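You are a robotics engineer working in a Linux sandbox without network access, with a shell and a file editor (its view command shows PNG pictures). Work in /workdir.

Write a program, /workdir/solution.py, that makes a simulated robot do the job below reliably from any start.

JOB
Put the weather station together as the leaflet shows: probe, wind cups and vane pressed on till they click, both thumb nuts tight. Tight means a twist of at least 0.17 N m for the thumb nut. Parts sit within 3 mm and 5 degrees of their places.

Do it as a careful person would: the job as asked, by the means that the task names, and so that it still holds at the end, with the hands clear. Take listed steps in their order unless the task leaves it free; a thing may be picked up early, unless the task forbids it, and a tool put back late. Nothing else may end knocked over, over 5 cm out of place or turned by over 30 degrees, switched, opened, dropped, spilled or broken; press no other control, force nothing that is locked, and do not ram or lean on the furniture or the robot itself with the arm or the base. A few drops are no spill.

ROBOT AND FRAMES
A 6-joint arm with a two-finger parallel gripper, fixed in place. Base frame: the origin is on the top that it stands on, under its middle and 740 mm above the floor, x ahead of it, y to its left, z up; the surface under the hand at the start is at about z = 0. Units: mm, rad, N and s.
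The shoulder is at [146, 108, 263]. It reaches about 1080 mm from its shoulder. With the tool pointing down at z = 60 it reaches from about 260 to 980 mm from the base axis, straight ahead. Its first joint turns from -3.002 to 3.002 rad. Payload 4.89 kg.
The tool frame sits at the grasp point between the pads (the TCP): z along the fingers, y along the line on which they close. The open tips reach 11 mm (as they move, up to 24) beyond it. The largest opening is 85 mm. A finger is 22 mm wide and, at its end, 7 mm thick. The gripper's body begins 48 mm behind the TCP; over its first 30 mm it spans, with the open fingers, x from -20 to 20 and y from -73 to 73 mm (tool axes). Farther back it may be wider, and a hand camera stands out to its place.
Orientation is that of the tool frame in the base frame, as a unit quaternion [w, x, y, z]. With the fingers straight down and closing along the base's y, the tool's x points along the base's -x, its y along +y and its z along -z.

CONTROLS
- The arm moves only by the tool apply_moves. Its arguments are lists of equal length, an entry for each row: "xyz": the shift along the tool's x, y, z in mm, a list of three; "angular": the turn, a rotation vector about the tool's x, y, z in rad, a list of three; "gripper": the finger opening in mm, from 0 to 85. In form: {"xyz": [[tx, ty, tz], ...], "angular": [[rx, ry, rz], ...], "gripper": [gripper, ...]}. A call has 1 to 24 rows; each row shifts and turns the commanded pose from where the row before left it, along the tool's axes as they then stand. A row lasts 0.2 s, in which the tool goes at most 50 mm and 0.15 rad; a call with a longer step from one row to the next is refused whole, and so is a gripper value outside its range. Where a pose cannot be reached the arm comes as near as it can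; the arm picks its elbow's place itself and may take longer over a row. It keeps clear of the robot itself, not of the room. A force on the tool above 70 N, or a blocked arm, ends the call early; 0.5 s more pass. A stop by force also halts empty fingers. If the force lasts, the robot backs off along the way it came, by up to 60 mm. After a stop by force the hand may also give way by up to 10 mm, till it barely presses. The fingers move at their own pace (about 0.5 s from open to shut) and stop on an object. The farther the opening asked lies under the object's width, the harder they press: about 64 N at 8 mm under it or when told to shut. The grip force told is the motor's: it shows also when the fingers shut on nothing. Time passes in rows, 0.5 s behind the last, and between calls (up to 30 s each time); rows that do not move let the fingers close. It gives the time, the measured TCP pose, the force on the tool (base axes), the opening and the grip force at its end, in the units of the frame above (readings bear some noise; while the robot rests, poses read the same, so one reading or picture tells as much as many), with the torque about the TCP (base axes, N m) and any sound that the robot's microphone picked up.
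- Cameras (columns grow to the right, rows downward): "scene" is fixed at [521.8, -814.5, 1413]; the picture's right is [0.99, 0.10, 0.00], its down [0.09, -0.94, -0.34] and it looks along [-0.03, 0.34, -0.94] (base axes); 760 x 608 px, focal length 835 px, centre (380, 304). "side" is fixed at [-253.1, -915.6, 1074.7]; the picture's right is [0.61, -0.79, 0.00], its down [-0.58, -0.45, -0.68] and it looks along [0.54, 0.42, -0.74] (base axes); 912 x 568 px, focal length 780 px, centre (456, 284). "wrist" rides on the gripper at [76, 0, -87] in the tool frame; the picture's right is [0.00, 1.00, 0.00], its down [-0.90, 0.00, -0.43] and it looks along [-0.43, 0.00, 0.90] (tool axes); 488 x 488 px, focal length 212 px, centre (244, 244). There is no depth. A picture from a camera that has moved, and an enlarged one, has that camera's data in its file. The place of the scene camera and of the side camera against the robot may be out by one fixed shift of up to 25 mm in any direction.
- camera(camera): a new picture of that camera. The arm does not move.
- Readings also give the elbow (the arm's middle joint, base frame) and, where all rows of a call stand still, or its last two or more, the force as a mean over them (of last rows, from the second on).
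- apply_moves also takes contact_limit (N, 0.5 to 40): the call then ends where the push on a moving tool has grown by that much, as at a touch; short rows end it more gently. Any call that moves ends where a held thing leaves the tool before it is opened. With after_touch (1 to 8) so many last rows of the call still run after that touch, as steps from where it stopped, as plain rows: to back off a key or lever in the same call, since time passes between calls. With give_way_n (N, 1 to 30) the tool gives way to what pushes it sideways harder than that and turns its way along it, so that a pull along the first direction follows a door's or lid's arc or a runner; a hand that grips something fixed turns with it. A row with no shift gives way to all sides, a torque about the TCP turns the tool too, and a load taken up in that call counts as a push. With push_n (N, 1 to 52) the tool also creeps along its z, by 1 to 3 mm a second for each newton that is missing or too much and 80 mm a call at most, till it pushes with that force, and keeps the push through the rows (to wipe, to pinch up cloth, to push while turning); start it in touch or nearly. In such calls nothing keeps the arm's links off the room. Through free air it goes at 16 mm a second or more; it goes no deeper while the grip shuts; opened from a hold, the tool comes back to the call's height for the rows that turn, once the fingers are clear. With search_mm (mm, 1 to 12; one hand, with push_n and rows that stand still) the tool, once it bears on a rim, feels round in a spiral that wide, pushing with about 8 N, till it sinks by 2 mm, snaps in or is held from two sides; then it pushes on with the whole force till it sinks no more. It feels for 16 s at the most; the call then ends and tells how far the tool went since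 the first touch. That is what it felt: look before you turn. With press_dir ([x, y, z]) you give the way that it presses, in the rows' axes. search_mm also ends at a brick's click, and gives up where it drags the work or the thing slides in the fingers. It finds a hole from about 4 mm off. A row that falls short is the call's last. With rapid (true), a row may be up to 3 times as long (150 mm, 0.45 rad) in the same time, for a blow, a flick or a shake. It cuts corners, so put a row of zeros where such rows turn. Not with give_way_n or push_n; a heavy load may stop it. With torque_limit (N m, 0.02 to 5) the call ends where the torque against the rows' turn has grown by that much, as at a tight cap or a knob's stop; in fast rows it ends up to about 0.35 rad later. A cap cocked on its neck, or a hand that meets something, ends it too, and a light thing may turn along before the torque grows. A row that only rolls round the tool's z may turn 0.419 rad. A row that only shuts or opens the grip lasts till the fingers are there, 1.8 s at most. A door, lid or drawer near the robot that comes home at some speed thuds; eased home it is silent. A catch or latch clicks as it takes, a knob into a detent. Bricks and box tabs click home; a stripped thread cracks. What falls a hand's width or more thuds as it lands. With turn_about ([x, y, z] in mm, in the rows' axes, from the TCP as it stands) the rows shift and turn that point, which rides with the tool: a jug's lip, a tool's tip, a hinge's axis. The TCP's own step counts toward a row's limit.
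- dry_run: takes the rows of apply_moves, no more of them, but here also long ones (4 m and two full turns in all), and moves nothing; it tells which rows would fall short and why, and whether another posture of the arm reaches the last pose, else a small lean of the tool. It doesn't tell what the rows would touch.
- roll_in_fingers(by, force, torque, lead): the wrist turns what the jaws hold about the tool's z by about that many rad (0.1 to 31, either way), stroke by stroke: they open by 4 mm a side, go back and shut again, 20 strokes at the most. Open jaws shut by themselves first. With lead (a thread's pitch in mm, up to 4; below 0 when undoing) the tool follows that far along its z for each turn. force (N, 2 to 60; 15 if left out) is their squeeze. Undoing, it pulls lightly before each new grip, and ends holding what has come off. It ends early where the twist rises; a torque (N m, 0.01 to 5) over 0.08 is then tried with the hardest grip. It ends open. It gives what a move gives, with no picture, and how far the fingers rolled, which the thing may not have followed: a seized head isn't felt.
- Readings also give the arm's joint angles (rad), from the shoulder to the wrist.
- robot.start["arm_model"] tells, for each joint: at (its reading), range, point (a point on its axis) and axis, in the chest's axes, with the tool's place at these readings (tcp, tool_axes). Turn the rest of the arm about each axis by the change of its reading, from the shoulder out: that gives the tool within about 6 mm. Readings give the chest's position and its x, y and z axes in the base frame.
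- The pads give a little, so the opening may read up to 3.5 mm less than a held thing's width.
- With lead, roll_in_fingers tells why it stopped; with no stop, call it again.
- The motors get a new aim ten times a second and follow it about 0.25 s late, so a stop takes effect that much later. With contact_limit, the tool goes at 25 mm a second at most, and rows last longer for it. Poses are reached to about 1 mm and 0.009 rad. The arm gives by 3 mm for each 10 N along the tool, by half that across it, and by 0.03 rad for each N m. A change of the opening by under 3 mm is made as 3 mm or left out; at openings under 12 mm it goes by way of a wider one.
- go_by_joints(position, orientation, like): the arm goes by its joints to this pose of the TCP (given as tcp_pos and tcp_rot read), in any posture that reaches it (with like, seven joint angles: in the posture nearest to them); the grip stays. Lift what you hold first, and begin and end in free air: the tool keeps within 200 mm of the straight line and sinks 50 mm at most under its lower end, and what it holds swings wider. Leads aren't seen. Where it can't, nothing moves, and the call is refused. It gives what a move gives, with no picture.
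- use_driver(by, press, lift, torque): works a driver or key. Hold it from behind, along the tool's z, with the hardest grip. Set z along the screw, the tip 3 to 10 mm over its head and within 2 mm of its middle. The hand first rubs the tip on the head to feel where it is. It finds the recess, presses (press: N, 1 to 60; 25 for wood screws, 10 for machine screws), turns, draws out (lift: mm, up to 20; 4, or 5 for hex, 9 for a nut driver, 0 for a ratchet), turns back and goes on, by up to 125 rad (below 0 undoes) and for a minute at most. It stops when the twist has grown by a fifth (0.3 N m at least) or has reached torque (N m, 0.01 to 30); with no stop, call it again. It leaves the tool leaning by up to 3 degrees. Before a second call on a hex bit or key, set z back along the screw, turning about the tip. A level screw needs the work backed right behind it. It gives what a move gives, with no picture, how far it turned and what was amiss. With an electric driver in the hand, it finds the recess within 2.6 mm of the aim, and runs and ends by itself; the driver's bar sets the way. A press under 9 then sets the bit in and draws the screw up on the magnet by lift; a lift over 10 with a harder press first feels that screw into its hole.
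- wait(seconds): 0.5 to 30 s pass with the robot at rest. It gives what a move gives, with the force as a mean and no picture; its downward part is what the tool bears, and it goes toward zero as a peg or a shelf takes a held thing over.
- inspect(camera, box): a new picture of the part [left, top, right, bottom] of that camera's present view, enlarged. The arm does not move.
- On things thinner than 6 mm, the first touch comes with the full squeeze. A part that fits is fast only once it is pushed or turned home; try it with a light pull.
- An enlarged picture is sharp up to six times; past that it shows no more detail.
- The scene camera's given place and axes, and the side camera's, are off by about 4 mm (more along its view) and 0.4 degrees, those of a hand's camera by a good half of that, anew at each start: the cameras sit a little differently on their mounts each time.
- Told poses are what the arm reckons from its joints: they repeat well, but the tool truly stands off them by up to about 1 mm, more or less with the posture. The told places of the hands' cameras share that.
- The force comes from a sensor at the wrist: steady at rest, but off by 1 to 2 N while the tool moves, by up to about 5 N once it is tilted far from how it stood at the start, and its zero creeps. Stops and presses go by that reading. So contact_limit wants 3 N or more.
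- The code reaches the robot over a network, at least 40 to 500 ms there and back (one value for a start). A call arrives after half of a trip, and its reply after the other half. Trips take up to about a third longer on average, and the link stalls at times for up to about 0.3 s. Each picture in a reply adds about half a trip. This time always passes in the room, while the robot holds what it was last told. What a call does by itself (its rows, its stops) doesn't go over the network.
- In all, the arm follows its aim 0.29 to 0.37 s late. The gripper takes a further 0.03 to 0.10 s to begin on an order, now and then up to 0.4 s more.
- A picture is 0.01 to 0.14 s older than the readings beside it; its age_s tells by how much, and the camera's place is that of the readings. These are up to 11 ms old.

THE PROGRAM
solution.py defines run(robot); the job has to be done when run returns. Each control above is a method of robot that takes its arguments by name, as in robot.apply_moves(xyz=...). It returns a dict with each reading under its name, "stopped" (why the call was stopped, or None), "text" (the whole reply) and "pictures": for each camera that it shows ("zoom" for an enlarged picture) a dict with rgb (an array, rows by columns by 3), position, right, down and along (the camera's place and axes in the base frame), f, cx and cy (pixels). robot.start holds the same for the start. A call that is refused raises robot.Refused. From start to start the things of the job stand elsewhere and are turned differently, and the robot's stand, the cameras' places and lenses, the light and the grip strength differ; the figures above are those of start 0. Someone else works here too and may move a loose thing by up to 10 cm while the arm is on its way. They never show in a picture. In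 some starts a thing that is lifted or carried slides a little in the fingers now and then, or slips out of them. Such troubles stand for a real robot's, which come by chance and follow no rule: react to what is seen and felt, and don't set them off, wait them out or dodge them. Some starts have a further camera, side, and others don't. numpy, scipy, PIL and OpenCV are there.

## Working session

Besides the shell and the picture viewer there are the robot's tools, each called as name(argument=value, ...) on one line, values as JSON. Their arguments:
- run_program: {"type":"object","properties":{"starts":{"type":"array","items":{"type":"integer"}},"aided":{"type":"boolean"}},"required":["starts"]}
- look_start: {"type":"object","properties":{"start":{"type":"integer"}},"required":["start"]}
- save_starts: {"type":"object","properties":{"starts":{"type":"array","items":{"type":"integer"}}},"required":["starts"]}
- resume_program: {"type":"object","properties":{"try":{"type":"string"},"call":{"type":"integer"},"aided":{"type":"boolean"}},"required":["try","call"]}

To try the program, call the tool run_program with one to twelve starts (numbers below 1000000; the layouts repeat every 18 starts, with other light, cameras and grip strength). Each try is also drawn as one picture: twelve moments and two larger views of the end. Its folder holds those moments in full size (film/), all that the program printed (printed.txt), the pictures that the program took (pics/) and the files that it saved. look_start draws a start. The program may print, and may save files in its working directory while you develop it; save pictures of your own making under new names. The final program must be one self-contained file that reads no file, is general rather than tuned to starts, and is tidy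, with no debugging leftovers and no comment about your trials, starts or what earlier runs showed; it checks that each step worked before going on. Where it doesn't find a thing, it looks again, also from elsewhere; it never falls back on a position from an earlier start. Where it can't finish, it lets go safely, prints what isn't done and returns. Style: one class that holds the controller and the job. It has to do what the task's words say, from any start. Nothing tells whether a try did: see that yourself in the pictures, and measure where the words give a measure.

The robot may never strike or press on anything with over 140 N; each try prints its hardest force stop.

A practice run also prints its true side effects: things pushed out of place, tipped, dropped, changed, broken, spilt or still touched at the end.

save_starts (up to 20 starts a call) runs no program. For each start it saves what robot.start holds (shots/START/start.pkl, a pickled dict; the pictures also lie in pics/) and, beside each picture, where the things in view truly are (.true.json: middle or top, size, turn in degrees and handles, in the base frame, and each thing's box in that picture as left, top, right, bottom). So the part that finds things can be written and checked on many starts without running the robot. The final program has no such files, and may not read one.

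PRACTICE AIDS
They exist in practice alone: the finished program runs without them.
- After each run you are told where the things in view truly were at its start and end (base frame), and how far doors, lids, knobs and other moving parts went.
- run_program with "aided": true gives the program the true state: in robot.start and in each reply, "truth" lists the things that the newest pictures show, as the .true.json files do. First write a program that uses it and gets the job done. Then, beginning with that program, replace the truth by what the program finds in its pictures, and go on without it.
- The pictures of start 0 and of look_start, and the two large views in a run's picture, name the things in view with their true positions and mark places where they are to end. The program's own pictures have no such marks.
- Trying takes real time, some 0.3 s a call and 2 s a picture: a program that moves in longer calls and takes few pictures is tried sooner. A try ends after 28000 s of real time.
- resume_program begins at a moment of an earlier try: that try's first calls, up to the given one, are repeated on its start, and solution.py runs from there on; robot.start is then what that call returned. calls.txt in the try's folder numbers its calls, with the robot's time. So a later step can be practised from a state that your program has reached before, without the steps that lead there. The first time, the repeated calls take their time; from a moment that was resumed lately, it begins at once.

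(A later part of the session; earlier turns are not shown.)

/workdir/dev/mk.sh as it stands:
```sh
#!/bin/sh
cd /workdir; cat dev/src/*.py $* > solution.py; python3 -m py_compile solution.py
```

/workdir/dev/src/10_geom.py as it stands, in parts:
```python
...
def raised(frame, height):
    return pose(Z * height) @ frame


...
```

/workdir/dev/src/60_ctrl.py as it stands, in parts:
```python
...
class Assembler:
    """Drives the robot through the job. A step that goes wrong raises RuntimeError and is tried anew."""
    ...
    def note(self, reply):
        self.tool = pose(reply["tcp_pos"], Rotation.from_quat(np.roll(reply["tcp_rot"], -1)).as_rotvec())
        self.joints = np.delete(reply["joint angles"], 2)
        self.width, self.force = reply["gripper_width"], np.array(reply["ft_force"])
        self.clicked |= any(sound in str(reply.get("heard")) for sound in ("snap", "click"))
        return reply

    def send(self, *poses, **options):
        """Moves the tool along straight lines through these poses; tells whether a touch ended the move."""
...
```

run_program(starts=[154,126,127,131], aided=true)

```text
start 154: the program ran to its end; ended at 1368 s after 732 calls; force stops 0; side effects: none; picture: runs/034_start154/film.png
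truly, at the start (base frame, mm): weather station base middle [597.0, 160.0, 66.0], turned 45.0 degrees; louver plate middle [463.0, 218.0, 8.0], turned 67.0 degrees; louver plate middle [461.0, -112.0, 8.0], turned 35.0 degrees; louver plate middle [387.0, -275.0, 8.0], turned 123.0 degrees; solar lid middle [298.0, -205.0, 9.0], turned -123.0 degrees; rain funnel middle [659.0, 500.0, 30.0], turned -55.0 degrees; temperature probe middle [231.0, -211.0, 7.0], turned -171.0 degrees; thumb nut middle [673.0, -12.0, 7.0], turned 174.0 degrees; thumb nut middle [761.0, 411.0, 7.0], turned 23.0 degrees; wind cup wheel middle [790.0, 162.0, 25.0], turned 146.0 degrees; wind vane middle [879.0, 546.0, 14.0], turned -58.0 degrees; weather station leaflet middle [280.0, 358.0, 133.0], turned 55.0 degrees
truly, at the end (base frame, mm): weather station base middle [597.0, 160.0, 66.0], turned 45.0 degrees; louver plate middle [566.0, 130.0, 64.0], turned 45.0 degrees; louver plate middle [566.0, 130.0, 96.0], turned -135.0 degrees; louver plate middle [567.0, 130.0, 80.0], turned -135.0 degrees; solar lid middle [566.0, 130.0, 113.0], turned 45.0 degrees; rain funnel middle [627.0, 190.0, 94.0], turned -130.0 degrees; temperature probe middle [566.0, 130.0, 81.0], turned 89.0 degrees; thumb nut middle [589.0, 107.0, 133.0], turned -139.0 degrees; thumb nut middle [544.0, 152.0, 133.0], turned -17.0 degrees; wind cup wheel middle [476.0, 55.0, 120.0], turned 165.0 degrees; wind vane middle [879.0, 546.0, 14.0], turned -58.0 degrees
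probe: DROPPED
louver plate 1: the plate is no longer where it was
louver plate 1: DROPPED
louver plate 2: no loose plate is to be seen
louver plate 2: no loose plate is to be seen
louver plate 2: DROPPED
louver plate 3: DROPPED
solar lid: stopped in row 22: the held thing left the tool; the commanded pose is now the measured one
wind vane: the fingers cannot get at the vane
wind vane: the fingers cannot get at the vane
wind vane: the fingers cannot get at the vane
wind vane: the fingers cannot get at the vane
Stopped: the wind vane could not be fitted. Not done: wind vane.

start 126: the program ran to its end; ended at 436 s after 169 calls; force stops 0; side effects: none; picture: runs/034_start126/film.png
truly, at the start (base frame, mm): weather station base middle [503.0, -250.0, 66.0], turned 0.0 degrees; louver plate middle [368.0, -141.0, 8.0], turned 107.0 degrees; louver plate middle [238.0, -333.0, 8.0], turned 13.0 degrees; louver plate middle [126.0, -351.0, 8.0], turned 126.0 degrees; solar lid middle [338.0, -370.0, 9.0], turned 165.0 degrees; rain funnel middle [812.0, -251.0, 30.0], turned 124.0 degrees; temperature probe middle [96.0, -292.0, 8.0], turned -34.0 degrees; thumb nut middle [481.0, -134.0, 7.0], turned -12.0 degrees; thumb nut middle [575.0, -434.0, 7.0], turned -162.0 degrees; wind cup wheel middle [756.0, -392.0, 25.0], turned 178.0 degrees; wind vane middle [908.0, -117.0, 14.0], turned 15.0 degrees; weather station leaflet middle [553.0, 37.0, 133.0], turned -7.0 degrees
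truly, at the end (base frame, mm): weather station base middle [503.0, -250.0, 66.0], turned 0.0 degrees; louver plate middle [368.0, -141.0, 8.0], turned 107.0 degrees; louver plate middle [238.0, -333.0, 8.0], turned 13.0 degrees; louver plate middle [126.0, -351.0, 8.0], turned 126.0 degrees; solar lid middle [338.0, -370.0, 9.0], turned 165.0 degrees; rain funnel middle [812.0, -251.0, 30.0], turned 124.0 degrees; temperature probe middle [540.0, -268.0, 99.0], turned 180.0 degrees; thumb nut middle [481.0, -134.0, 7.0], turned -12.0 degrees; thumb nut middle [575.0, -434.0, 7.0], turned -162.0 degrees; wind cup wheel middle [756.0, -392.0, 25.0], turned 178.0 degrees; wind vane middle [908.0, -117.0, 14.0], turned 15.0 degrees; weather station leaflet middle [553.0, 37.0, 133.0], turned -7.0 degrees
probe: DROPPED
probe: no loose probe is to be seen
probe: no loose probe is to be seen
probe: no loose probe is to be seen
probe: no loose probe is to be seen
Stopped: the probe could not be fitted. Not done: probe, louver plate 1, louver plate 2, louver plate 3, solar lid, thumb nut 1, thumb nut 2, rain funnel, wind cups, wind vane.

start 127: the program ran to its end; ended at 1074 s after 432 calls; force stops 0; side effects: none; picture: runs/034_start127/film.png
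truly, at the start (base frame, mm): weather station base middle [476.0, -229.0, 66.0], turned 175.0 degrees; louver plate middle [792.0, -264.0, 8.0], turned -87.0 degrees; louver plate middle [717.0, 28.0, 8.0], turned 122.0 degrees; louver plate middle [851.0, -12.0, 8.0], turned -25.0 degrees; solar lid middle [955.0, 16.0, 9.0], turned 11.0 degrees; rain funnel middle [363.0, -97.0, 30.0], turned -173.0 degrees; temperature probe middle [696.0, -183.0, 8.0], turned 147.0 degrees; thumb nut middle [618.0, 47.0, 7.0], turned 18.0 degrees; thumb nut middle [549.0, -53.0, 7.0], turned -97.0 degrees; wind cup wheel middle [368.0, 21.0, 25.0], turned 87.0 degrees; wind vane middle [184.0, -307.0, 14.0], turned 77.0 degrees; weather station leaflet middle [516.0, -421.0, 133.0], turned -177.0 degrees; probe holder middle [750.0, -140.0, 12.0], turned 180.0 degrees
truly, at the end (base frame, mm): weather station base middle [476.0, -229.0, 66.0], turned 175.0 degrees; louver plate middle [621.0, -296.0, 17.0], turned 99.0 degrees; louver plate middle [518.0, -233.0, 64.0], turned -5.0 degrees; louver plate middle [519.0, -233.0, 80.0], turned 174.0 degrees; solar lid middle [955.0, 16.0, 9.0], turned 11.0 degrees; rain funnel middle [363.0, -97.0, 30.0], turned -173.0 degrees; temperature probe middle [519.0, -233.0, 80.0], turned 161.0 degrees; thumb nut middle [618.0, 47.0, 7.0], turned 18.0 degrees; thumb nut middle [549.0, -53.0, 7.0], turned -97.0 degrees; wind cup wheel middle [368.0, 21.0, 25.0], turned 87.0 degrees; wind vane middle [184.0, -307.0, 14.0], turned 77.0 degrees; probe holder middle [750.0, -140.0, 12.0], turned 180.0 degrees; weather station leaflet middle [516.0, -419.0, 133.0], turned -177.0 degrees
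probe: DROPPED
louver plate 1: DROPPED
louver plate 2: DROPPED
louver plate 3: no loose plate is to be seen
louver plate 3: no loose plate is to be seen
louver plate 3: no loose plate is to be seen
louver plate 3: no loose plate is to be seen
Stopped: the louver plate 3 could not be fitted. Not done: louver plate 3, solar lid, thumb nut 1, thumb nut 2, rain funnel, wind cups, wind vane.

start 131: the program ran to its end; ended at 1298 s after 832 calls; force stops 0; side effects: none; picture: runs/034_start131/film.png
truly, at the start (base frame, mm): weather station base middle [300.0, -397.0, 66.0], turned 90.0 degrees; louver plate middle [164.0, -668.0, 8.0], turned 147.0 degrees; louver plate middle [414.0, -645.0, 8.0], turned -16.0 degrees; louver plate middle [410.0, -799.0, 8.0], turned -174.0 degrees; solar lid middle [299.0, -815.0, 9.0], turned -85.0 degrees; rain funnel middle [156.0, -335.0, 30.0], turned 26.0 degrees; temperature probe middle [369.0, -925.0, 8.0], turned -65.0 degrees; thumb nut middle [472.0, -492.0, 7.0], turned 178.0 degrees; thumb nut middle [385.0, -321.0, 7.0], turned -115.0 degrees; wind cup wheel middle [467.0, -149.0, 25.0], turned 41.0 degrees; wind vane middle [330.0, -81.0, 14.0], turned -94.0 degrees; probe holder middle [260.0, -650.0, 12.0], turned 90.0 degrees; weather station leaflet middle [-42.0, -435.0, 133.0], turned 79.0 degrees
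truly, at the end (base frame, mm): weather station base middle [300.0, -398.0, 66.0], turned 90.0 degrees; louver plate middle [300.0, -440.0, 64.0], turned -90.0 degrees; louver plate middle [300.0, -440.0, 96.0], turned -90.0 degrees; louver plate middle [300.0, -440.0, 80.0], turned -90.0 degrees; solar lid middle [300.0, -439.0, 113.0], turned -90.0 degrees; rain funnel middle [301.0, -355.0, 94.0], turned 86.0 degrees; temperature probe middle [301.0, -442.0, 81.0], turned -113.0 degrees; thumb nut middle [332.0, -440.0, 133.0], turned 86.0 degrees; thumb nut middle [268.0, -440.0, 133.0], turned 177.0 degrees; wind cup wheel middle [312.0, -557.0, 120.0], turned -30.0 degrees; wind vane middle [300.0, -245.0, 120.0], turned 91.0 degrees; weather station leaflet middle [-42.0, -435.0, 133.0], turned 79.0 degrees; probe holder middle [260.0, -650.0, 12.0], turned 90.0 degrees
probe: the probe did not click
probe: the probe did not click
probe: the probe did not click
louver plate 1: DROPPED
louver plate 2: the plate is no longer where it was
louver plate 3: DROPPED
solar lid: DROPPED
thumb nut 1: DROPPED
thumb nut 2: DROPPED
wind cups: DROPPED
wind vane: DROPPED
wind vane: no loose vane is to be seen
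The weather station is assembled.
```

```bash
cd /workdir; python3 dev/sm.py 034 | sed -E 's/( h\.[0-9]+){18}/ MULTI/g' | cut -c1-560
```

```text
== 034_start126
 fin.96 SURVEY fin.96 .73 CALIBRATE cal.75 reg.70 fin.96 station [460.7 -249. 0.2] -0.02  t67
probe#25: .96 leaflet [553.8 35.3] -7.0 .90 .97 h.93 L53 |
   *DROP probe u 0.96 at [ 80. -17. 161.] [DROPPED') tcp [ 523. -267. 171.] F [ 1.3 2.6 -0.3]] RECOVER .75 SURVEY [no loose probe is to be seen') tcp [937. -73. 182.] F [ 0.7 0.9 -0.4]] RECOVER .78 SURVEY [no loose probe is to be seen') tcp [962. -85. 189.] F [0.5 0.4 0.6]] RECOVER .79 SURVEY [no loose probe is to be seen') tcp [ 946. -100. 188.] F [ 1. -0.3 0.4]] RECOVER .72 SURVEY [no loose probe is to be seen') tcp [955. -79. 187.] F [ 1.3 1.5 -0.9]]
== 034_start127
 SURVEY fin.81 .60 CALIBRATE cal.61 reg.76 fin.81 station [518.7 -231.8 0.2] 174.71  t66
probe#25: .86 leaflet [515.3 -417. ] -177.0 .84 .82 h.57 L39 |
   *DROP probe u 0.4 at [-122. -52. 202.] THUD [DROPPED') tcp [ 636. -190. 222.] F [-0.2 0. -0.1]] RECOVER .53 .90 .95 h.97 L0 PUT_DOWN .72 .97 h.99 L46 | .54 h.98 h.97 H [0. 0.1 4.8] SNAP .71 seen [-0.7 0. 57. ] -90.0 t139
1#107: .71 .97 h.95 L0 |
   *DROP plate u 0.36 at [-138. -125. 108.] [DROPPED') tcp [ 668. -119. 122.] F [ 0.7 0.8 -0.1]] RECOVER .58 .71 .38 .71 .96 h.99 L0 | .68 h.86 h.18 H [0.2 -0.1 0.6] .92 seen [-0.4 0.1 56. ] -179.7 t95
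2#170: .93 .29 .93 .98 h.98 L0 |
   *DROP plate u 0.77 at [-59. 80. 179.] [DROPPED') tcp [ 570. -317. 193.] F [ 0.7 -0.1 0.5]] RECOVER .55 .84 .30 .84 .98 h.84 L0 | .57 h.85 h.09 H [-0.7 -0.3 0.2] .87 seen [0.3 0.2 72. ] 179.5 t109
3#232: .03 .04 .03 SURVEY .05 .06 .05 .09 .22 .22 [no loose plate is to be seen') tcp [ 925. -349. 183.] F [0.4 0.1 0.4]] RECOVER .59 .07 .14 .07 SURVEY .09 .15 .09 [no loose plate is to be seen') tcp [ 938. -363. 188.] F [0.6 0.5 0.2]] RECOVER .52 .03 .00 .03 SURVEY .06 .13 .06 .07 .09 .07 .05 .22 .22 [no loose plate is to be seen') tcp [ 904. -344. 179.] F [1.1 0.3 0.1]] RECOVER .57 .07 .13 .07 SURVEY .03 .00 .03 .06 .28 .28 [no loose plate is to be seen') tcp [ 886. -349. 175.] F [1.4 1. 0.1]]
== 034_start131
 SURVEY fin.89 .75 CALIBRATE cal.79 reg.71 fin.88 station [300.3 -439.8 0.2] 89.99  t66
probe#25: .76 leaflet [-40.6 -434.2] 78.8 .90 .97 h.98 L15 PUT_DOWN .96 .90 h.95 L39 | .74 h.97 h.28 H [-0.1 0.1 5.3] .38 seen [-2.6 0.2 62. ] 90.0 fast False PRESS_HOME top 4.16 top 4.46 [the probe did not click') tcp [ 300. -439. 163.] F [ 0. 0. -0.4]] RECOVER .79 .49 seen [-0.5 1.7 62. ] 90.0 fast False PRESS_HOME top 3.99 top 4.42 [the probe did not click') tcp [ 300. -440. 163.] F [ 0. 0.1 -0.5]] RECOVER .80 .45 seen [-1. 0.1 62. ] 90.0 fast False PRESS_HOME top 3.24 top 3.46 [the probe did not click') tcp [ 300. -440. 163.] F [-0.3 -0.2 -0.6]] RECO
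1#211: 1 .99 h.98 L1 |
   *DROP plate u 0.56 at [-135. 12. 157.] [DROPPED') tcp [ 289. -574. 171.] F [-0.8 -0.5 -0.1]] RECOVER .72 .31 .97 .97 1 h.90 L41 PUT_DOWN .37 .99 .99 1 h.92 L34 PUT_DOWN .94 .54 .94 .99 h.97 L0 | .77 h.86 h.25 H [0.5 0.3 -0.1] .96 seen [0.7 0.4 56. ] 0.4 t160
2#312: .72 .25 .72 .00 [the plate is no longer where it was') tcp [ 414. -644. 67.] F [-0.2 -0] RECOVER .71 .80 .50 .80 1 h.91 L0 | .81 h.80 h.22 H [-0. -0.2 -0.3] .94 seen [0.1 -0.4 72. ] 0.2 t70
3#357: .97 .18 .97 1 h.98 L0 |
   *DROP plate u 0.21 at [-176. -122. 55.] [DROPPED') tcp [ 422. -616. 69.] F [ 0. -0.8 -0.3]] RECOVER .71 .95 .53 .95 .99 h.90 L0 | .83 h.86 h.25 H [0.4 -0.1 -0.2] .99 seen [-0.1 0. 88. ] -179.7 t93
lid#425: SURVEY .88 .94 h.87 L0 |
   *DROP lid u 0.56 at [-146. -104. 108.] THUD [DROPPED') tcp [ 405. -587. 121.] F [ 0.3 0. -0.5]] RECOVER .75 .29 .97 .97 .95 h.91 L6 | .89 h.83 h.76 H [0.2 0.1 -0.3] 1 seen [0.5 0.2 104. ] 0.2 t141
1#502: .70 .93 h.96 L1 |
   *DROP nut u 0.6 at [-79. -61. 149.] THUD [DROPPED') tcp [ 361. -518. 169.] F [ 0.3 0. -0.6]] RECOVER .64 .56 .81 .81 .92 h.77 L6 | .86 h.95 h.40 H [-0.3 -0.3 0.5] .78 seen [-0.1 -31.7 125.7] -120.0 t73
2#554: .53 .85 .85 .95 h.93 L0 |
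   *DROP nut u 0.08 at [111. -89. 113.] THUD [DROPPED') tcp [ 389. -328. 134.] F [ 0.1 0. -0.4]] RECOVER .73 .48 .87 .87 .92 h.89 L0 | .69 h.87 h.47 H [-0. 0. 0.5] .78 seen [-0.1 31.9 125.7] -150.0 t79
funnel#614: .98 .95 h.99 L0 | .90 h.87 h.50 H [-0.1 -0.4 -0.3] .96 seen [84.7 -0.5 64. ] -30.0 t39
cups#640: .86 .86 h.86 L0 |
   *DROP wheel u 0.06 at [ 221. -175. 74.] [DROPPED') tcp [ 476. -219. 103.] F [-0.1 0.4 -0.5]] RECOVER .58 .87 .82 h.76 L0 | .68 h.77 h.28 H [-0.1 -0.1 1.5] SNAP .88 seen [-109.7 0. 95. ] -120.2 t108
vane#704: .90 .89 h.92 L8 PUT_DOWN .77 .87 h.85 L7 |
   *DROP vane u 0.42 at [338. -96. 199.] THUD [DROPPED') tcp [ 379. -102. 216.] F [ 0.7 0.3 -0.1]] RECOVER .57 SURVEY [no loose vane is to be seen') tcp [ 204. -859. 189.] F [ 0.7 0.4 -0.5]] RECOVER .67 SURVEY .79 MAKE_WAY DRAG .93 .83 .85 h.91 L54 | .80 h.75 h.30 H [-0.6 0. 1. ] SNAP .70 seen [194.7 0.2 95. ] 0.9 t233
== 034_start154
 SURVEY fin.93 .70 CALIBRATE cal.72 reg.78 fin.93 station [567.5 129.7 0.9] 45.09  t70
probe#25: .93 leaflet [283. 355.3] 55.4 .89 .92 h.93 L22 PUT_DOWN
   *DROP probe u 0.99 at [121. 157. 30.] [DROPPED') tcp [546. 320. 54.] F [-1.1 1.3 1. ]] RECOVER .56 .88 .78 h.75 L39 | .82 h.82 h.40 H [-0.4 -0.4 4.3] SNAP .66 seen [-1.4 0.4 57. ] -90.0 t108
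1#92: .97 .03 [the plate is no longer where it was') tcp [465. 219. 67.] F [ 0. -0.1 ] RECOVER .65 .91 .99 h.99 L0 |
   *DROP plate u 0.23 at [-266. -151. 54.] [DROPPED') tcp [ 487. -166. 70.] F [ 0.3 -0.5 -0.3]] RECOVER .66 .17 .33 .33 .05 .03 .05 .15 .24 .15 .92 .32 .92 1 h1 L0 | .89 h.82 h.56 H [0.2 0.8 0.4] 1 seen [-0.2 0.6 56. ] -0.3 t127
2#175: .15 .31 .31 .14 .16 .14 .16 .26 .16 SURVEY .25 .29 .25 .14 .08 .14 .06 .03 .06 .15 .25 .15 .15 .11 .15 .16 .28 .28 .08 .13 .08 .14 .20 .14 [no loose plate is to be seen') tcp [840. 542. 187.] F [ 0.6 -0.7 -0.4]] RECOVER .60 .18 .33 .33 .18 .17 .18 .06 .13 .06 SURVEY .27 .33 .27 .14 .08 .14 .05 .00 .05 .18 .23 .18 .17 .12 .17 .16 .27 .27 .09 .15 .09 .17 .20 .17 [no loose plate is to be seen') tcp [826. 529. 182.] F [ 1. -1.6 -0.6]] RECOVER .59 .19 .40 .39 .39 MULTI h.32 L54 PUT_DOWN
   *DROP plate u 0.55 at [ 38. -71. 199.] THUD [DROPPED') tcp [639. 98. 213.] F [ 0.7 -2.6 -0.2]] RECOVER .54 .98 .43 .98 .98 h.88 L0 | .82 h.78 h.59 H [0.1 -0.2 0. ] .99 seen [0.1 -0.3 72. ] 0.0 t432
3#387: .92 .32 .92 .99 h.83 L0 |
   *DROP plate u 0.23 at [-143. -104. 54.] [DROPPED') tcp [540. -46. 69.] F [ 0.6 -1. -0.7]] RECOVER .67 .94 .40 .94 .99 h.98 L0 | .86 h.58 h.11 .85 h.78 h.63 H [-0. -0.5 0.3] .96 seen [-0.3 0.2 88. ] -180.0 t116
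lid#455: .95 .94 h.92 L0 | THUD [stopped in row 22: the held thing left the tool; the commanded pose is] RECOVER .64 .52 .32 .52 .37 h.80 L55 PUT_DOWN .39 .61 .61 .99 h.97 L55 PUT_DOWN .47 .75 .75 .94 h.91 L0 | .86 h.80 h.21 H [0.1 0.1 -0.4] .95 seen [-0.5 0.3 104. ] 0.1 t183
1#557: .72 .87 h.93 L0 | .80 h.82 h.45 H [-0.2 0.3 -0.2] .69 seen [-0.3 -31.8 125.7] 0.0 t46
2#585: .74 .93 h1 L0 | .67 h.92 h.52 H [0.3 0.3 -0.5] .70 seen [-0. 32.2 125.7] -90.0 t50
funnel#613: .92 .96 h.94 L0 | .90 h.78 h.28 H [0.2 0.6 0.6] .96 seen [84.7 -0.3 64. ] -120.0 t47
cups#643: .86 .78 h.82 L0 | .62 h.76 h.42 H [0.3 -0. 1.4] .82 seen [-110. 0.1 96.6] -0.1 fast False PRESS_HOME SNAP top -0.32 .84 seen [-109.6 -0.1 95. ] -0.1 t128
vane#692: .77 MAKE_WAY DRAG UNCOVER [the fingers cannot get at the vane') tcp [822. 558. 182.] F [ 1. -2. -] RECOVER .67 .73 MAKE_WAY DRAG UNCOVER [the fingers cannot get at the vane') tcp [808. 544. 179.] F [ 0.8 -1.9] RECOVER .67 .67 MAKE_WAY DRAG UNCOVER [the fingers cannot get at the vane') tcp [803. 522. 176.] F [ 1.1 -1.8] RECOVER .60 .76 MAKE_WAY DRAG UNCOVER [the fingers cannot get at the vane') tcp [862. 487. 183.] F [ 1.1 -2.1]
```

```bash
cd /workdir; sed -n '/>set_on probe/,/>fit louver plate 1/p' runs/034_start131/log.txt | grep -v '^>\|^!' | cut -c1-210 | head -60; cat dev/fm.py | head -20
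```

```text
  fit15 measure 0.74 [0.27 0.09 0.  ] [-0. -0.  0.] 
  fit16 refit 0.97 [-1.06  0.66  0.11] [ 0.001 -0.004 -0.003] 
  fit17 refit 0.28 [-0. -0. -0.] [ 0. -0. -0.] 
  #69 t136.3 apply_moves {'contact_limit': 7} z[297.3, -462.4, 93.0] F[1.1, -0.6, -3.2] T[0.0, 0.1, 0.1] w14.4 stop=stopped in row 1: TOUCH {}
  height [-0.1  0.1  5.3]
  fit18 measure 0.38 [-0.19 -2.55 -0.  ] [ 0. -0.  0.] 
  seen [-2.6  0.2 62. ] 90.0 fast False
  #92 t166.2 apply_moves {'contact_limit': 3} z[300.6, -439.3, 131.7] F[0.4, -0.3, 1.1] T[0.01, 0.02, -0.03] w0.0 stop=stopped in row 1: TOUCH {}
  top 4.16
  #115 t191.4 apply_moves {'contact_limit': 3} z[300.4, -440.0, 131.6] F[-0.3, -0.2, 1.6] T[-0.02, -0.03, 0.01] w0.0 stop=stopped in row 1: TOUCH {}
  top 4.46
  fit19 measure 0.79 [0.15 0.82 0.  ] [-0.     0.    -0.001] 
  fit20 measure 0.49 [-1.72 -0.47 -0.  ] [-0.  0.  0.] 
  seen [-0.5  1.7 62. ] 90.0 fast False
  #129 t212.6 apply_moves {'contact_limit': 3} z[301.0, -440.1, 131.9] F[0.3, 0.2, 1.4] T[-0.02, 0.0, 0.0] w0.0 stop=stopped in row 1: TOUCH {}
  top 3.99
  #152 t237.8 apply_moves {'contact_limit': 3} z[301.1, -440.1, 131.7] F[-0.4, 0.0, 0.7] T[-0.02, -0.05, -0.04] w0.0 stop=stopped in row 1: TOUCH {}
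  top 4.42
  fit21 measure 0.80 [-0.21  0.55 -0.  ] [-0.  0. -0.] 
  fit22 measure 0.45 [-0.13 -0.99  0.  ] [ 0. -0.  0.] 
  seen [-1.   0.1 62. ] 90.0 fast False
  #166 t257.2 apply_moves {'contact_limit': 3} z[300.7, -439.8, 131.9] F[-0.1, -0.4, 1.6] T[0.02, 0.04, -0.01] w0.0 stop=stopped in row 1: TOUCH {}
  top 3.24
  #185 t278.2 apply_moves {'contact_limit': 3} z[300.4, -440.2, 130.3] F[-0.2, 0.3, 1.1] T[0.0, 0.0, 0.0] w0.0 stop=stopped in row 1: TOUCH {}
  top 3.46
  fit23 measure 0.69 [ 0.04 -0.4  -0.  ] [-0.     0.     0.001] 
  fit24 measure 0.47 [-0.08 -0.73 -0.  ] [0. 0. 0.] 
  seen [-0.7  0.1 62. ] 90.0 fast False
  #199 t297.5 apply_moves {'contact_limit': 3} z[300.7, -439.9, 130.3] F[0.1, -0.3, 1.0] T[0.0, 0.0, -0.02] w0.0 stop=stopped in row 1: TOUCH {}
  #207 t306.1 apply_moves {} z[300.7, -441.1, 128.2] F[-0.1, 6.2, 35.9] T[0.11, -0.01, -0.02] w0.0 stop=None {'heard': 'snap'}
  top 1.35
  fit25 measure 0.42 [ 0.03  0.72 -0.  ] [ 0. -0.  0.] 
  seen [ 0.7 -0.  57. ] 90.0 fast True
  real 237
STATE s1 call 211
import sys,glob,cv2; sys.path.insert(0,'/workdir/dev'); from mont import mont
ims=[]
for spec in sys.argv[3:]:
    run,st,ks=spec.split(':'); d=glob.glob(f'/workdir/runs/{int(run):03d}_start{st}')[0]
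    ims+=[cv2.imread(f'{d}/fit{int(k):03d}.jpg') for k in ks.split(',')]
mont([i[...,::-1] for i in ims if i is not None],'/workdir/dev/view/a.png',int(sys.argv[1]),int(sys.argv[2]))
```

```bash
cd /workdir; python3 dev/fm.py 3 440 34:131:16,18,20,22,24,25
```

```text
(no output)
```

View /workdir/dev/view/a.png

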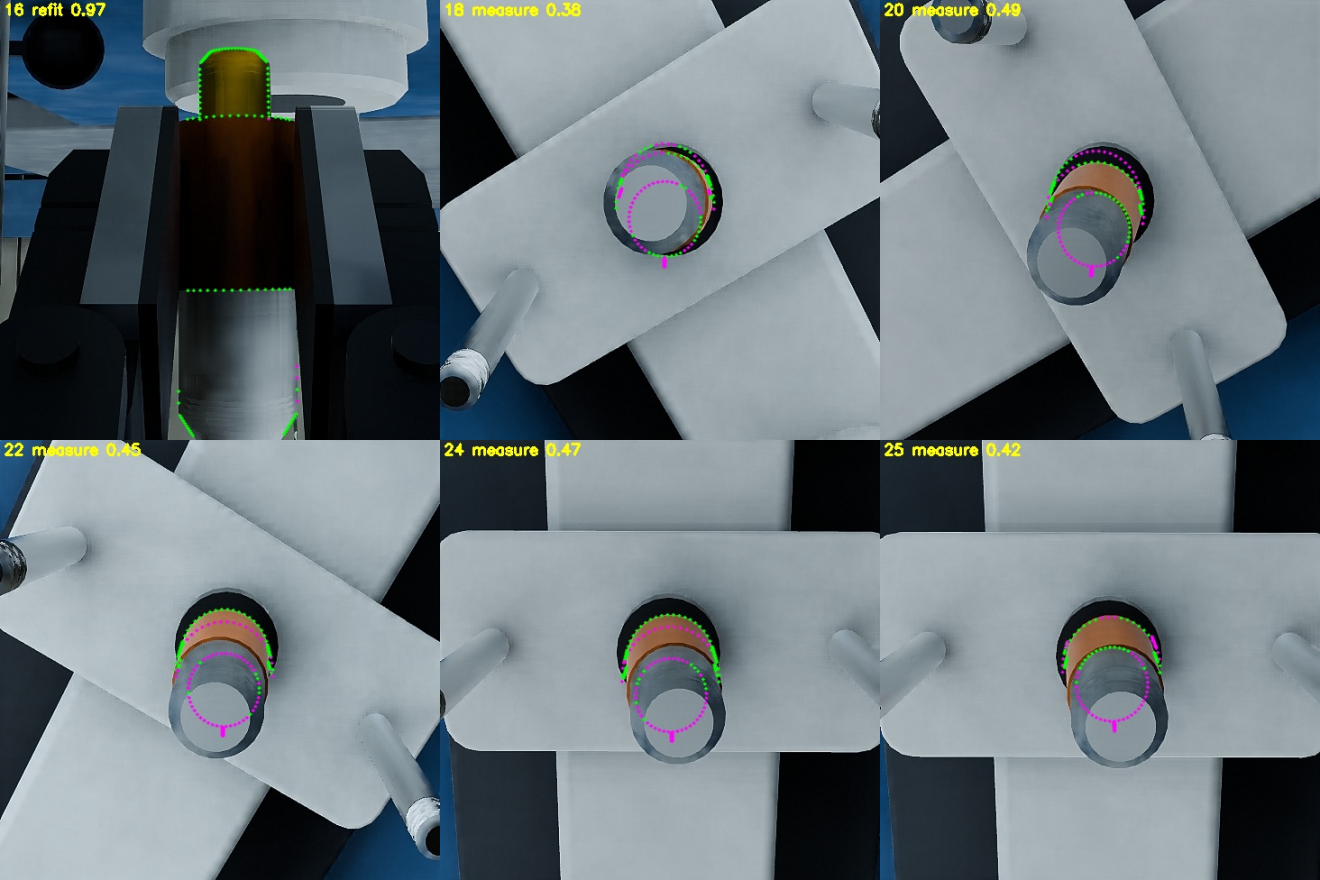

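```bash
cd /workdir; ls runs/034_start131/pics | tail -4; ls runs/034_start131 | grep -v '^fit'; python3 - <<'E'
import glob,json
for d in sorted(glob.glob('runs/03[34]*')):
    fs=sorted(glob.glob(d+'/pics/*true.json'))
    print(d,len(fs))
E
cat runs/034_start131/pics/$(ls runs/034_start131/pics | grep json | tail -1) | cut -c1-600
```

```text
877_zoom.json
877_zoom.png
890_zoom.json
890_zoom.png
calls.txt
film
film.png
log.txt
pics
printed.txt
solution.py
state_s0.pkl
state_s1.pkl
state_s2.pkl
state_s3.pkl
state_s4.pkl
state_s5.pkl
state_s6.pkl
state_s7.pkl
state_s8.pkl
state_s9.pkl
runs/033_start121 0
runs/033_start125 0
runs/033_start135 0
runs/033_start136 0
runs/034_start126 0
runs/034_start127 0
runs/034_start131 0
runs/034_start154 0
{"position": [345.5, -255.2, 304.5], "right": [0.8441, -0.4817, -0.2355], "down": [-0.3838, -0.8495, 0.3621], "along": [-0.3745, -0.2153, -0.9019], "f": 570.6, "cx": 277.7, "cy": 469.1, "age_s": 0.066}
```

```bash
cd /workdir; cat > dev/e9.py <<'E'

def run(robot):
    r=robot.camera(camera='wrist')
    T=r.get('truth')
    if isinstance(T,dict): T=T['things']
    print([(t['name'],t['centre'],t['tilt'],t['yaw']) for t in T if 'temperature' in t['name'] or 'station base' in t['name']])
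E
dev/mk.sh dev/e9.py; for s in 033_start136 033_start125 034_start154; do sed -n '/>set_on probe/,/>fit louver plate 1/p' runs/$s/log.txt | grep -v '^>\|^!' | cut -c1-210 | head -60; done
```

```text
  fit16 measure 0.71 [ 0.21  0.12 -0.  ] [0. 0. 0.] 
  fit17 refit 0.75 [ 0.36 -1.02 -0.28] [-0.002  0.011 -0.007] 
  fit18 refit 0.43 [0. 0. 0.] [ 0. -0.  0.] 
  #73 t159.1 apply_moves {'contact_limit': 7} z[585.4, 144.5, 89.6] F[5.8, 1.5, -8.6] T[0.13, 0.18, -0.17] w14.9 stop=stopped in row 1: TOUCH {}
  height [-0.   0.2  2. ]
  #77 t164.3 apply_moves {} z[585.6, 145.0, 87.2] F[3.1, 0.8, 12.1] T[-0.18, 0.57, -0.15] w14.9 stop=None {'heard': 'snap'}
  fit19 measure 0.38 [-1.52 -0.48 -0.  ] [ 0.  0. -0.] 
  seen [-1.4  0.7 57. ] -90.0 fast True
  real 108
STATE s1 call 82
  fit13 measure 0.73 [-0.13 -0.04 -0.  ] [-0.  0.  0.] 
  fit14 refit 0.97 [ 0.58 -0.33  0.33] [-0.001  0.005  0.001] 
  fit15 refit 0.46 [0. 0. 0.] [ 0.  0. -0.] 
  #58 t122.3 apply_moves {'contact_limit': 7} z[536.0, 107.5, 91.0] F[0.4, -2.5, -9.7] T[0.05, 0.21, 0.14] w14.8 stop=stopped in row 1: TOUCH {'heard': 'snap'}
  height [-0.4 -0.7  1.5]
  fit16 measure 0.57 [0.56 0.16 0.  ] [ 0.  0. -0.] 
  seen [ 0.5 -0.3 62. ] 90.0 fast False
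  #73 t145.6 apply_moves {'contact_limit': 3} z[550.3, 121.3, 127.7] F[-0.3, -0.4, 2.0] T[0.02, -0.05, 0.01] w0.0 stop=stopped in row 1: TOUCH {}
  top 0.39
  #89 t164.6 apply_moves {'contact_limit': 3} z[550.0, 121.6, 127.7] F[-0.1, -0.6, 1.5] T[-0.01, 0.05, -0.01] w0.0 stop=stopped in row 1: TOUCH {}
  top 0.39
  fit17 measure 0.41 [ 0.02 -1.59 -0.  ] [-0. -0.  0.] 
  seen [-1.2 -1.  57. ] 90.0 fast True
  real 113
STATE s1 call 93
  fit16 measure 0.82 [0.39 0.26 0.  ] [ 0. -0.  0.] 
  fit17 refit 0.82 [-0.27 -0.42 -0.81] [ 0.    -0.004  0.   ] 
  fit18 refit 0.40 [-0. -0. -0.] [-0.  0. -0.] 
  #83 t174.3 apply_moves {'contact_limit': 7} z[584.1, 143.1, 93.9] F[-0.8, 2.1, -4.2] T[-0.18, -0.16, 0.28] w14.8 stop=stopped in row 1: TOUCH {}
  height [-0.4 -0.4  4.3]
  #87 t179.2 apply_moves {} z[584.3, 143.4, 90.1] F[-3.0, 1.5, 8.4] T[-0.36, 0.12, 0.27] w14.8 stop=None {'heard': 'snap'}
  fit19 measure 0.66 [-1.3  -0.67  0.  ] [-0. -0. -0.] 
  seen [-1.4  0.4 57. ] -90.0 fast True
  real 108
STATE s1 call 92
```

resume_program(try="034_start131", call=211, aided=true)

```text
start 131: the program ran to its end; ended at 310 s after 1 calls; force stops 0; side effects: none; picture: runs/035_start131/film.png
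truly, at the start (base frame, mm): weather station base middle [300.0, -397.0, 66.0], turned 90.0 degrees; louver plate middle [164.0, -668.0, 8.0], turned 147.0 degrees; louver plate middle [414.0, -645.0, 8.0], turned -16.0 degrees; louver plate middle [410.0, -799.0, 8.0], turned -174.0 degrees; solar lid middle [299.0, -815.0, 9.0], turned -85.0 degrees; rain funnel middle [156.0, -335.0, 30.0], turned 26.0 degrees; temperature probe middle [369.0, -925.0, 8.0], turned -65.0 degrees; thumb nut middle [472.0, -492.0, 7.0], turned 178.0 degrees; thumb nut middle [385.0, -321.0, 7.0], turned -115.0 degrees; wind cup wheel middle [467.0, -149.0, 25.0], turned 41.0 degrees; wind vane middle [330.0, -81.0, 14.0], turned -94.0 degrees; probe holder middle [260.0, -650.0, 12.0], turned 90.0 degrees; weather station leaflet middle [-42.0, -435.0, 133.0], turned 79.0 degrees
truly, at the end (base frame, mm): weather station base middle [300.0, -398.0, 66.0], turned 90.0 degrees; louver plate middle [164.0, -668.0, 8.0], turned 147.0 degrees; louver plate middle [414.0, -645.0, 8.0], turned -16.0 degrees; louver plate middle [410.0, -799.0, 8.0], turned -174.0 degrees; solar lid middle [299.0, -815.0, 9.0], turned -85.0 degrees; rain funnel middle [156.0, -335.0, 30.0], turned 26.0 degrees; temperature probe middle [301.0, -442.0, 81.0], turned -113.0 degrees; thumb nut middle [472.0, -492.0, 7.0], turned 178.0 degrees; thumb nut middle [385.0, -321.0, 7.0], turned -115.0 degrees; wind cup wheel middle [467.0, -149.0, 25.0], turned 41.0 degrees; wind vane middle [330.0, -81.0, 14.0], turned -94.0 degrees; probe holder middle [260.0, -650.0, 12.0], turned 90.0 degrees; weather station leaflet middle [-42.0, -435.0, 133.0], turned 79.0 degrees
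[('weather station base', [300.0, -398.0, 66.0], 0, 90.0), ('temperature probe', [301.0, -442.0, 81.0], 7, -113.0)]
```

```bash
cd /workdir; cat > dev/e9.py <<'E'

def tilt(robot):
    r=robot.inspect(camera='wrist',box=[200,200,280,280]); T=r.get('truth')
    if isinstance(T,dict): T=T['things']
    return [(t['centre'],t['tilt']) for t in T if 'temperature' in t['name']]
def run(robot):
    A=Assembler.__new__(Assembler); A.robot=robot; A.clicked=False; A.note(robot.start); A.opening=8
    print(A.tool[:3,3],A.tool[:3,2].round(2),A.force,tilt(robot))
    for k in range(8):
        A.send(*[raised(A.tool,-2)]*2)
        print(k,A.tool[:3,3],A.tool[:3,2].round(3),A.force,A.clicked,tilt(robot) if k%2 else '')
E
dev/mk.sh dev/e9.py
```

```text
(no output)
```

resume_program(try="034_start131", call=69, aided=true)

```text
start 131: the program ran to its end; ended at 145 s after 13 calls; force stops 0; side effects: station probe is still touched; picture: runs/036_start131/film.png
truly, at the start (base frame, mm): weather station base middle [300.0, -397.0, 66.0], turned 90.0 degrees; louver plate middle [164.0, -668.0, 8.0], turned 147.0 degrees; louver plate middle [414.0, -645.0, 8.0], turned -16.0 degrees; louver plate middle [410.0, -799.0, 8.0], turned -174.0 degrees; solar lid middle [299.0, -815.0, 9.0], turned -85.0 degrees; rain funnel middle [156.0, -335.0, 30.0], turned 26.0 degrees; temperature probe middle [369.0, -925.0, 8.0], turned -65.0 degrees; thumb nut middle [472.0, -492.0, 7.0], turned 178.0 degrees; thumb nut middle [385.0, -321.0, 7.0], turned -115.0 degrees; wind cup wheel middle [467.0, -149.0, 25.0], turned 41.0 degrees; wind vane middle [330.0, -81.0, 14.0], turned -94.0 degrees; probe holder middle [260.0, -650.0, 12.0], turned 90.0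 degrees; weather station leaflet middle [-42.0, -435.0, 133.0], turned 79.0 degrees
truly, at the end (base frame, mm): weather station base middle [300.0, -398.0, 66.0], turned 90.0 degrees; louver plate middle [164.0, -668.0, 8.0], turned 147.0 degrees; louver plate middle [414.0, -645.0, 8.0], turned -16.0 degrees; louver plate middle [410.0, -799.0, 8.0], turned -174.0 degrees; solar lid middle [299.0, -815.0, 9.0], turned -85.0 degrees; rain funnel middle [156.0, -335.0, 30.0], turned 26.0 degrees; temperature probe middle [300.0, -443.0, 84.0], turned -113.0 degrees; thumb nut middle [472.0, -492.0, 7.0], turned 178.0 degrees; thumb nut middle [385.0, -321.0, 7.0], turned -115.0 degrees; wind cup wheel middle [467.0, -149.0, 25.0], turned 41.0 degrees; wind vane middle [330.0, -81.0, 14.0], turned -94.0 degrees; probe holder middle [260.0, -650.0, 12.0], turned 90.0 degrees; weather station leaflet middle [-42.0, -435.0, 133.0], turned 79.0 degrees
[ 297.3 -462.6   93. ] [ 0.1   0.77 -0.63] [ 1.1 -0.6 -3.2] [([300.0, -440.0, 85.0], 1)]
0 [ 297.3 -462.8   93. ] [ 0.099  0.775 -0.624] [0.9 2.  3.3] False 
1 [ 297.3 -462.9   92.9] [ 0.1    0.778 -0.621] [1.2 0.4 9.5] False [([300.0, -440.0, 86.0], 1)]
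2 [ 297.5 -463.    92.4] [ 0.101  0.78  -0.618] [ 1.   0.7 13.9] False 
3 [ 297.3 -463.9   91.6] [ 0.099  0.781 -0.617] [ 1.  -0.2 16.8] False [([300.0, -441.0, 85.0], 4)]
4 [ 297.4 -464.6   90.7] [ 0.102  0.78  -0.617] [ 0.6 -1.5 19.2] False 
5 [ 297.2 -465.1   89.5] [ 0.102  0.78  -0.617] [ 1.2 -1.2 20.2] False [([300.0, -443.0, 84.0], 7)]
6 [ 297.2 -465.    87.6] [ 0.102  0.779 -0.619] [ 1.4 -1.9 20.7] False 
7 [ 297.1 -465.1   85.6] [ 0.1    0.782 -0.616] [ 0.7 -0.3 21.6] False [([300.0, -443.0, 84.0], 7)]
```

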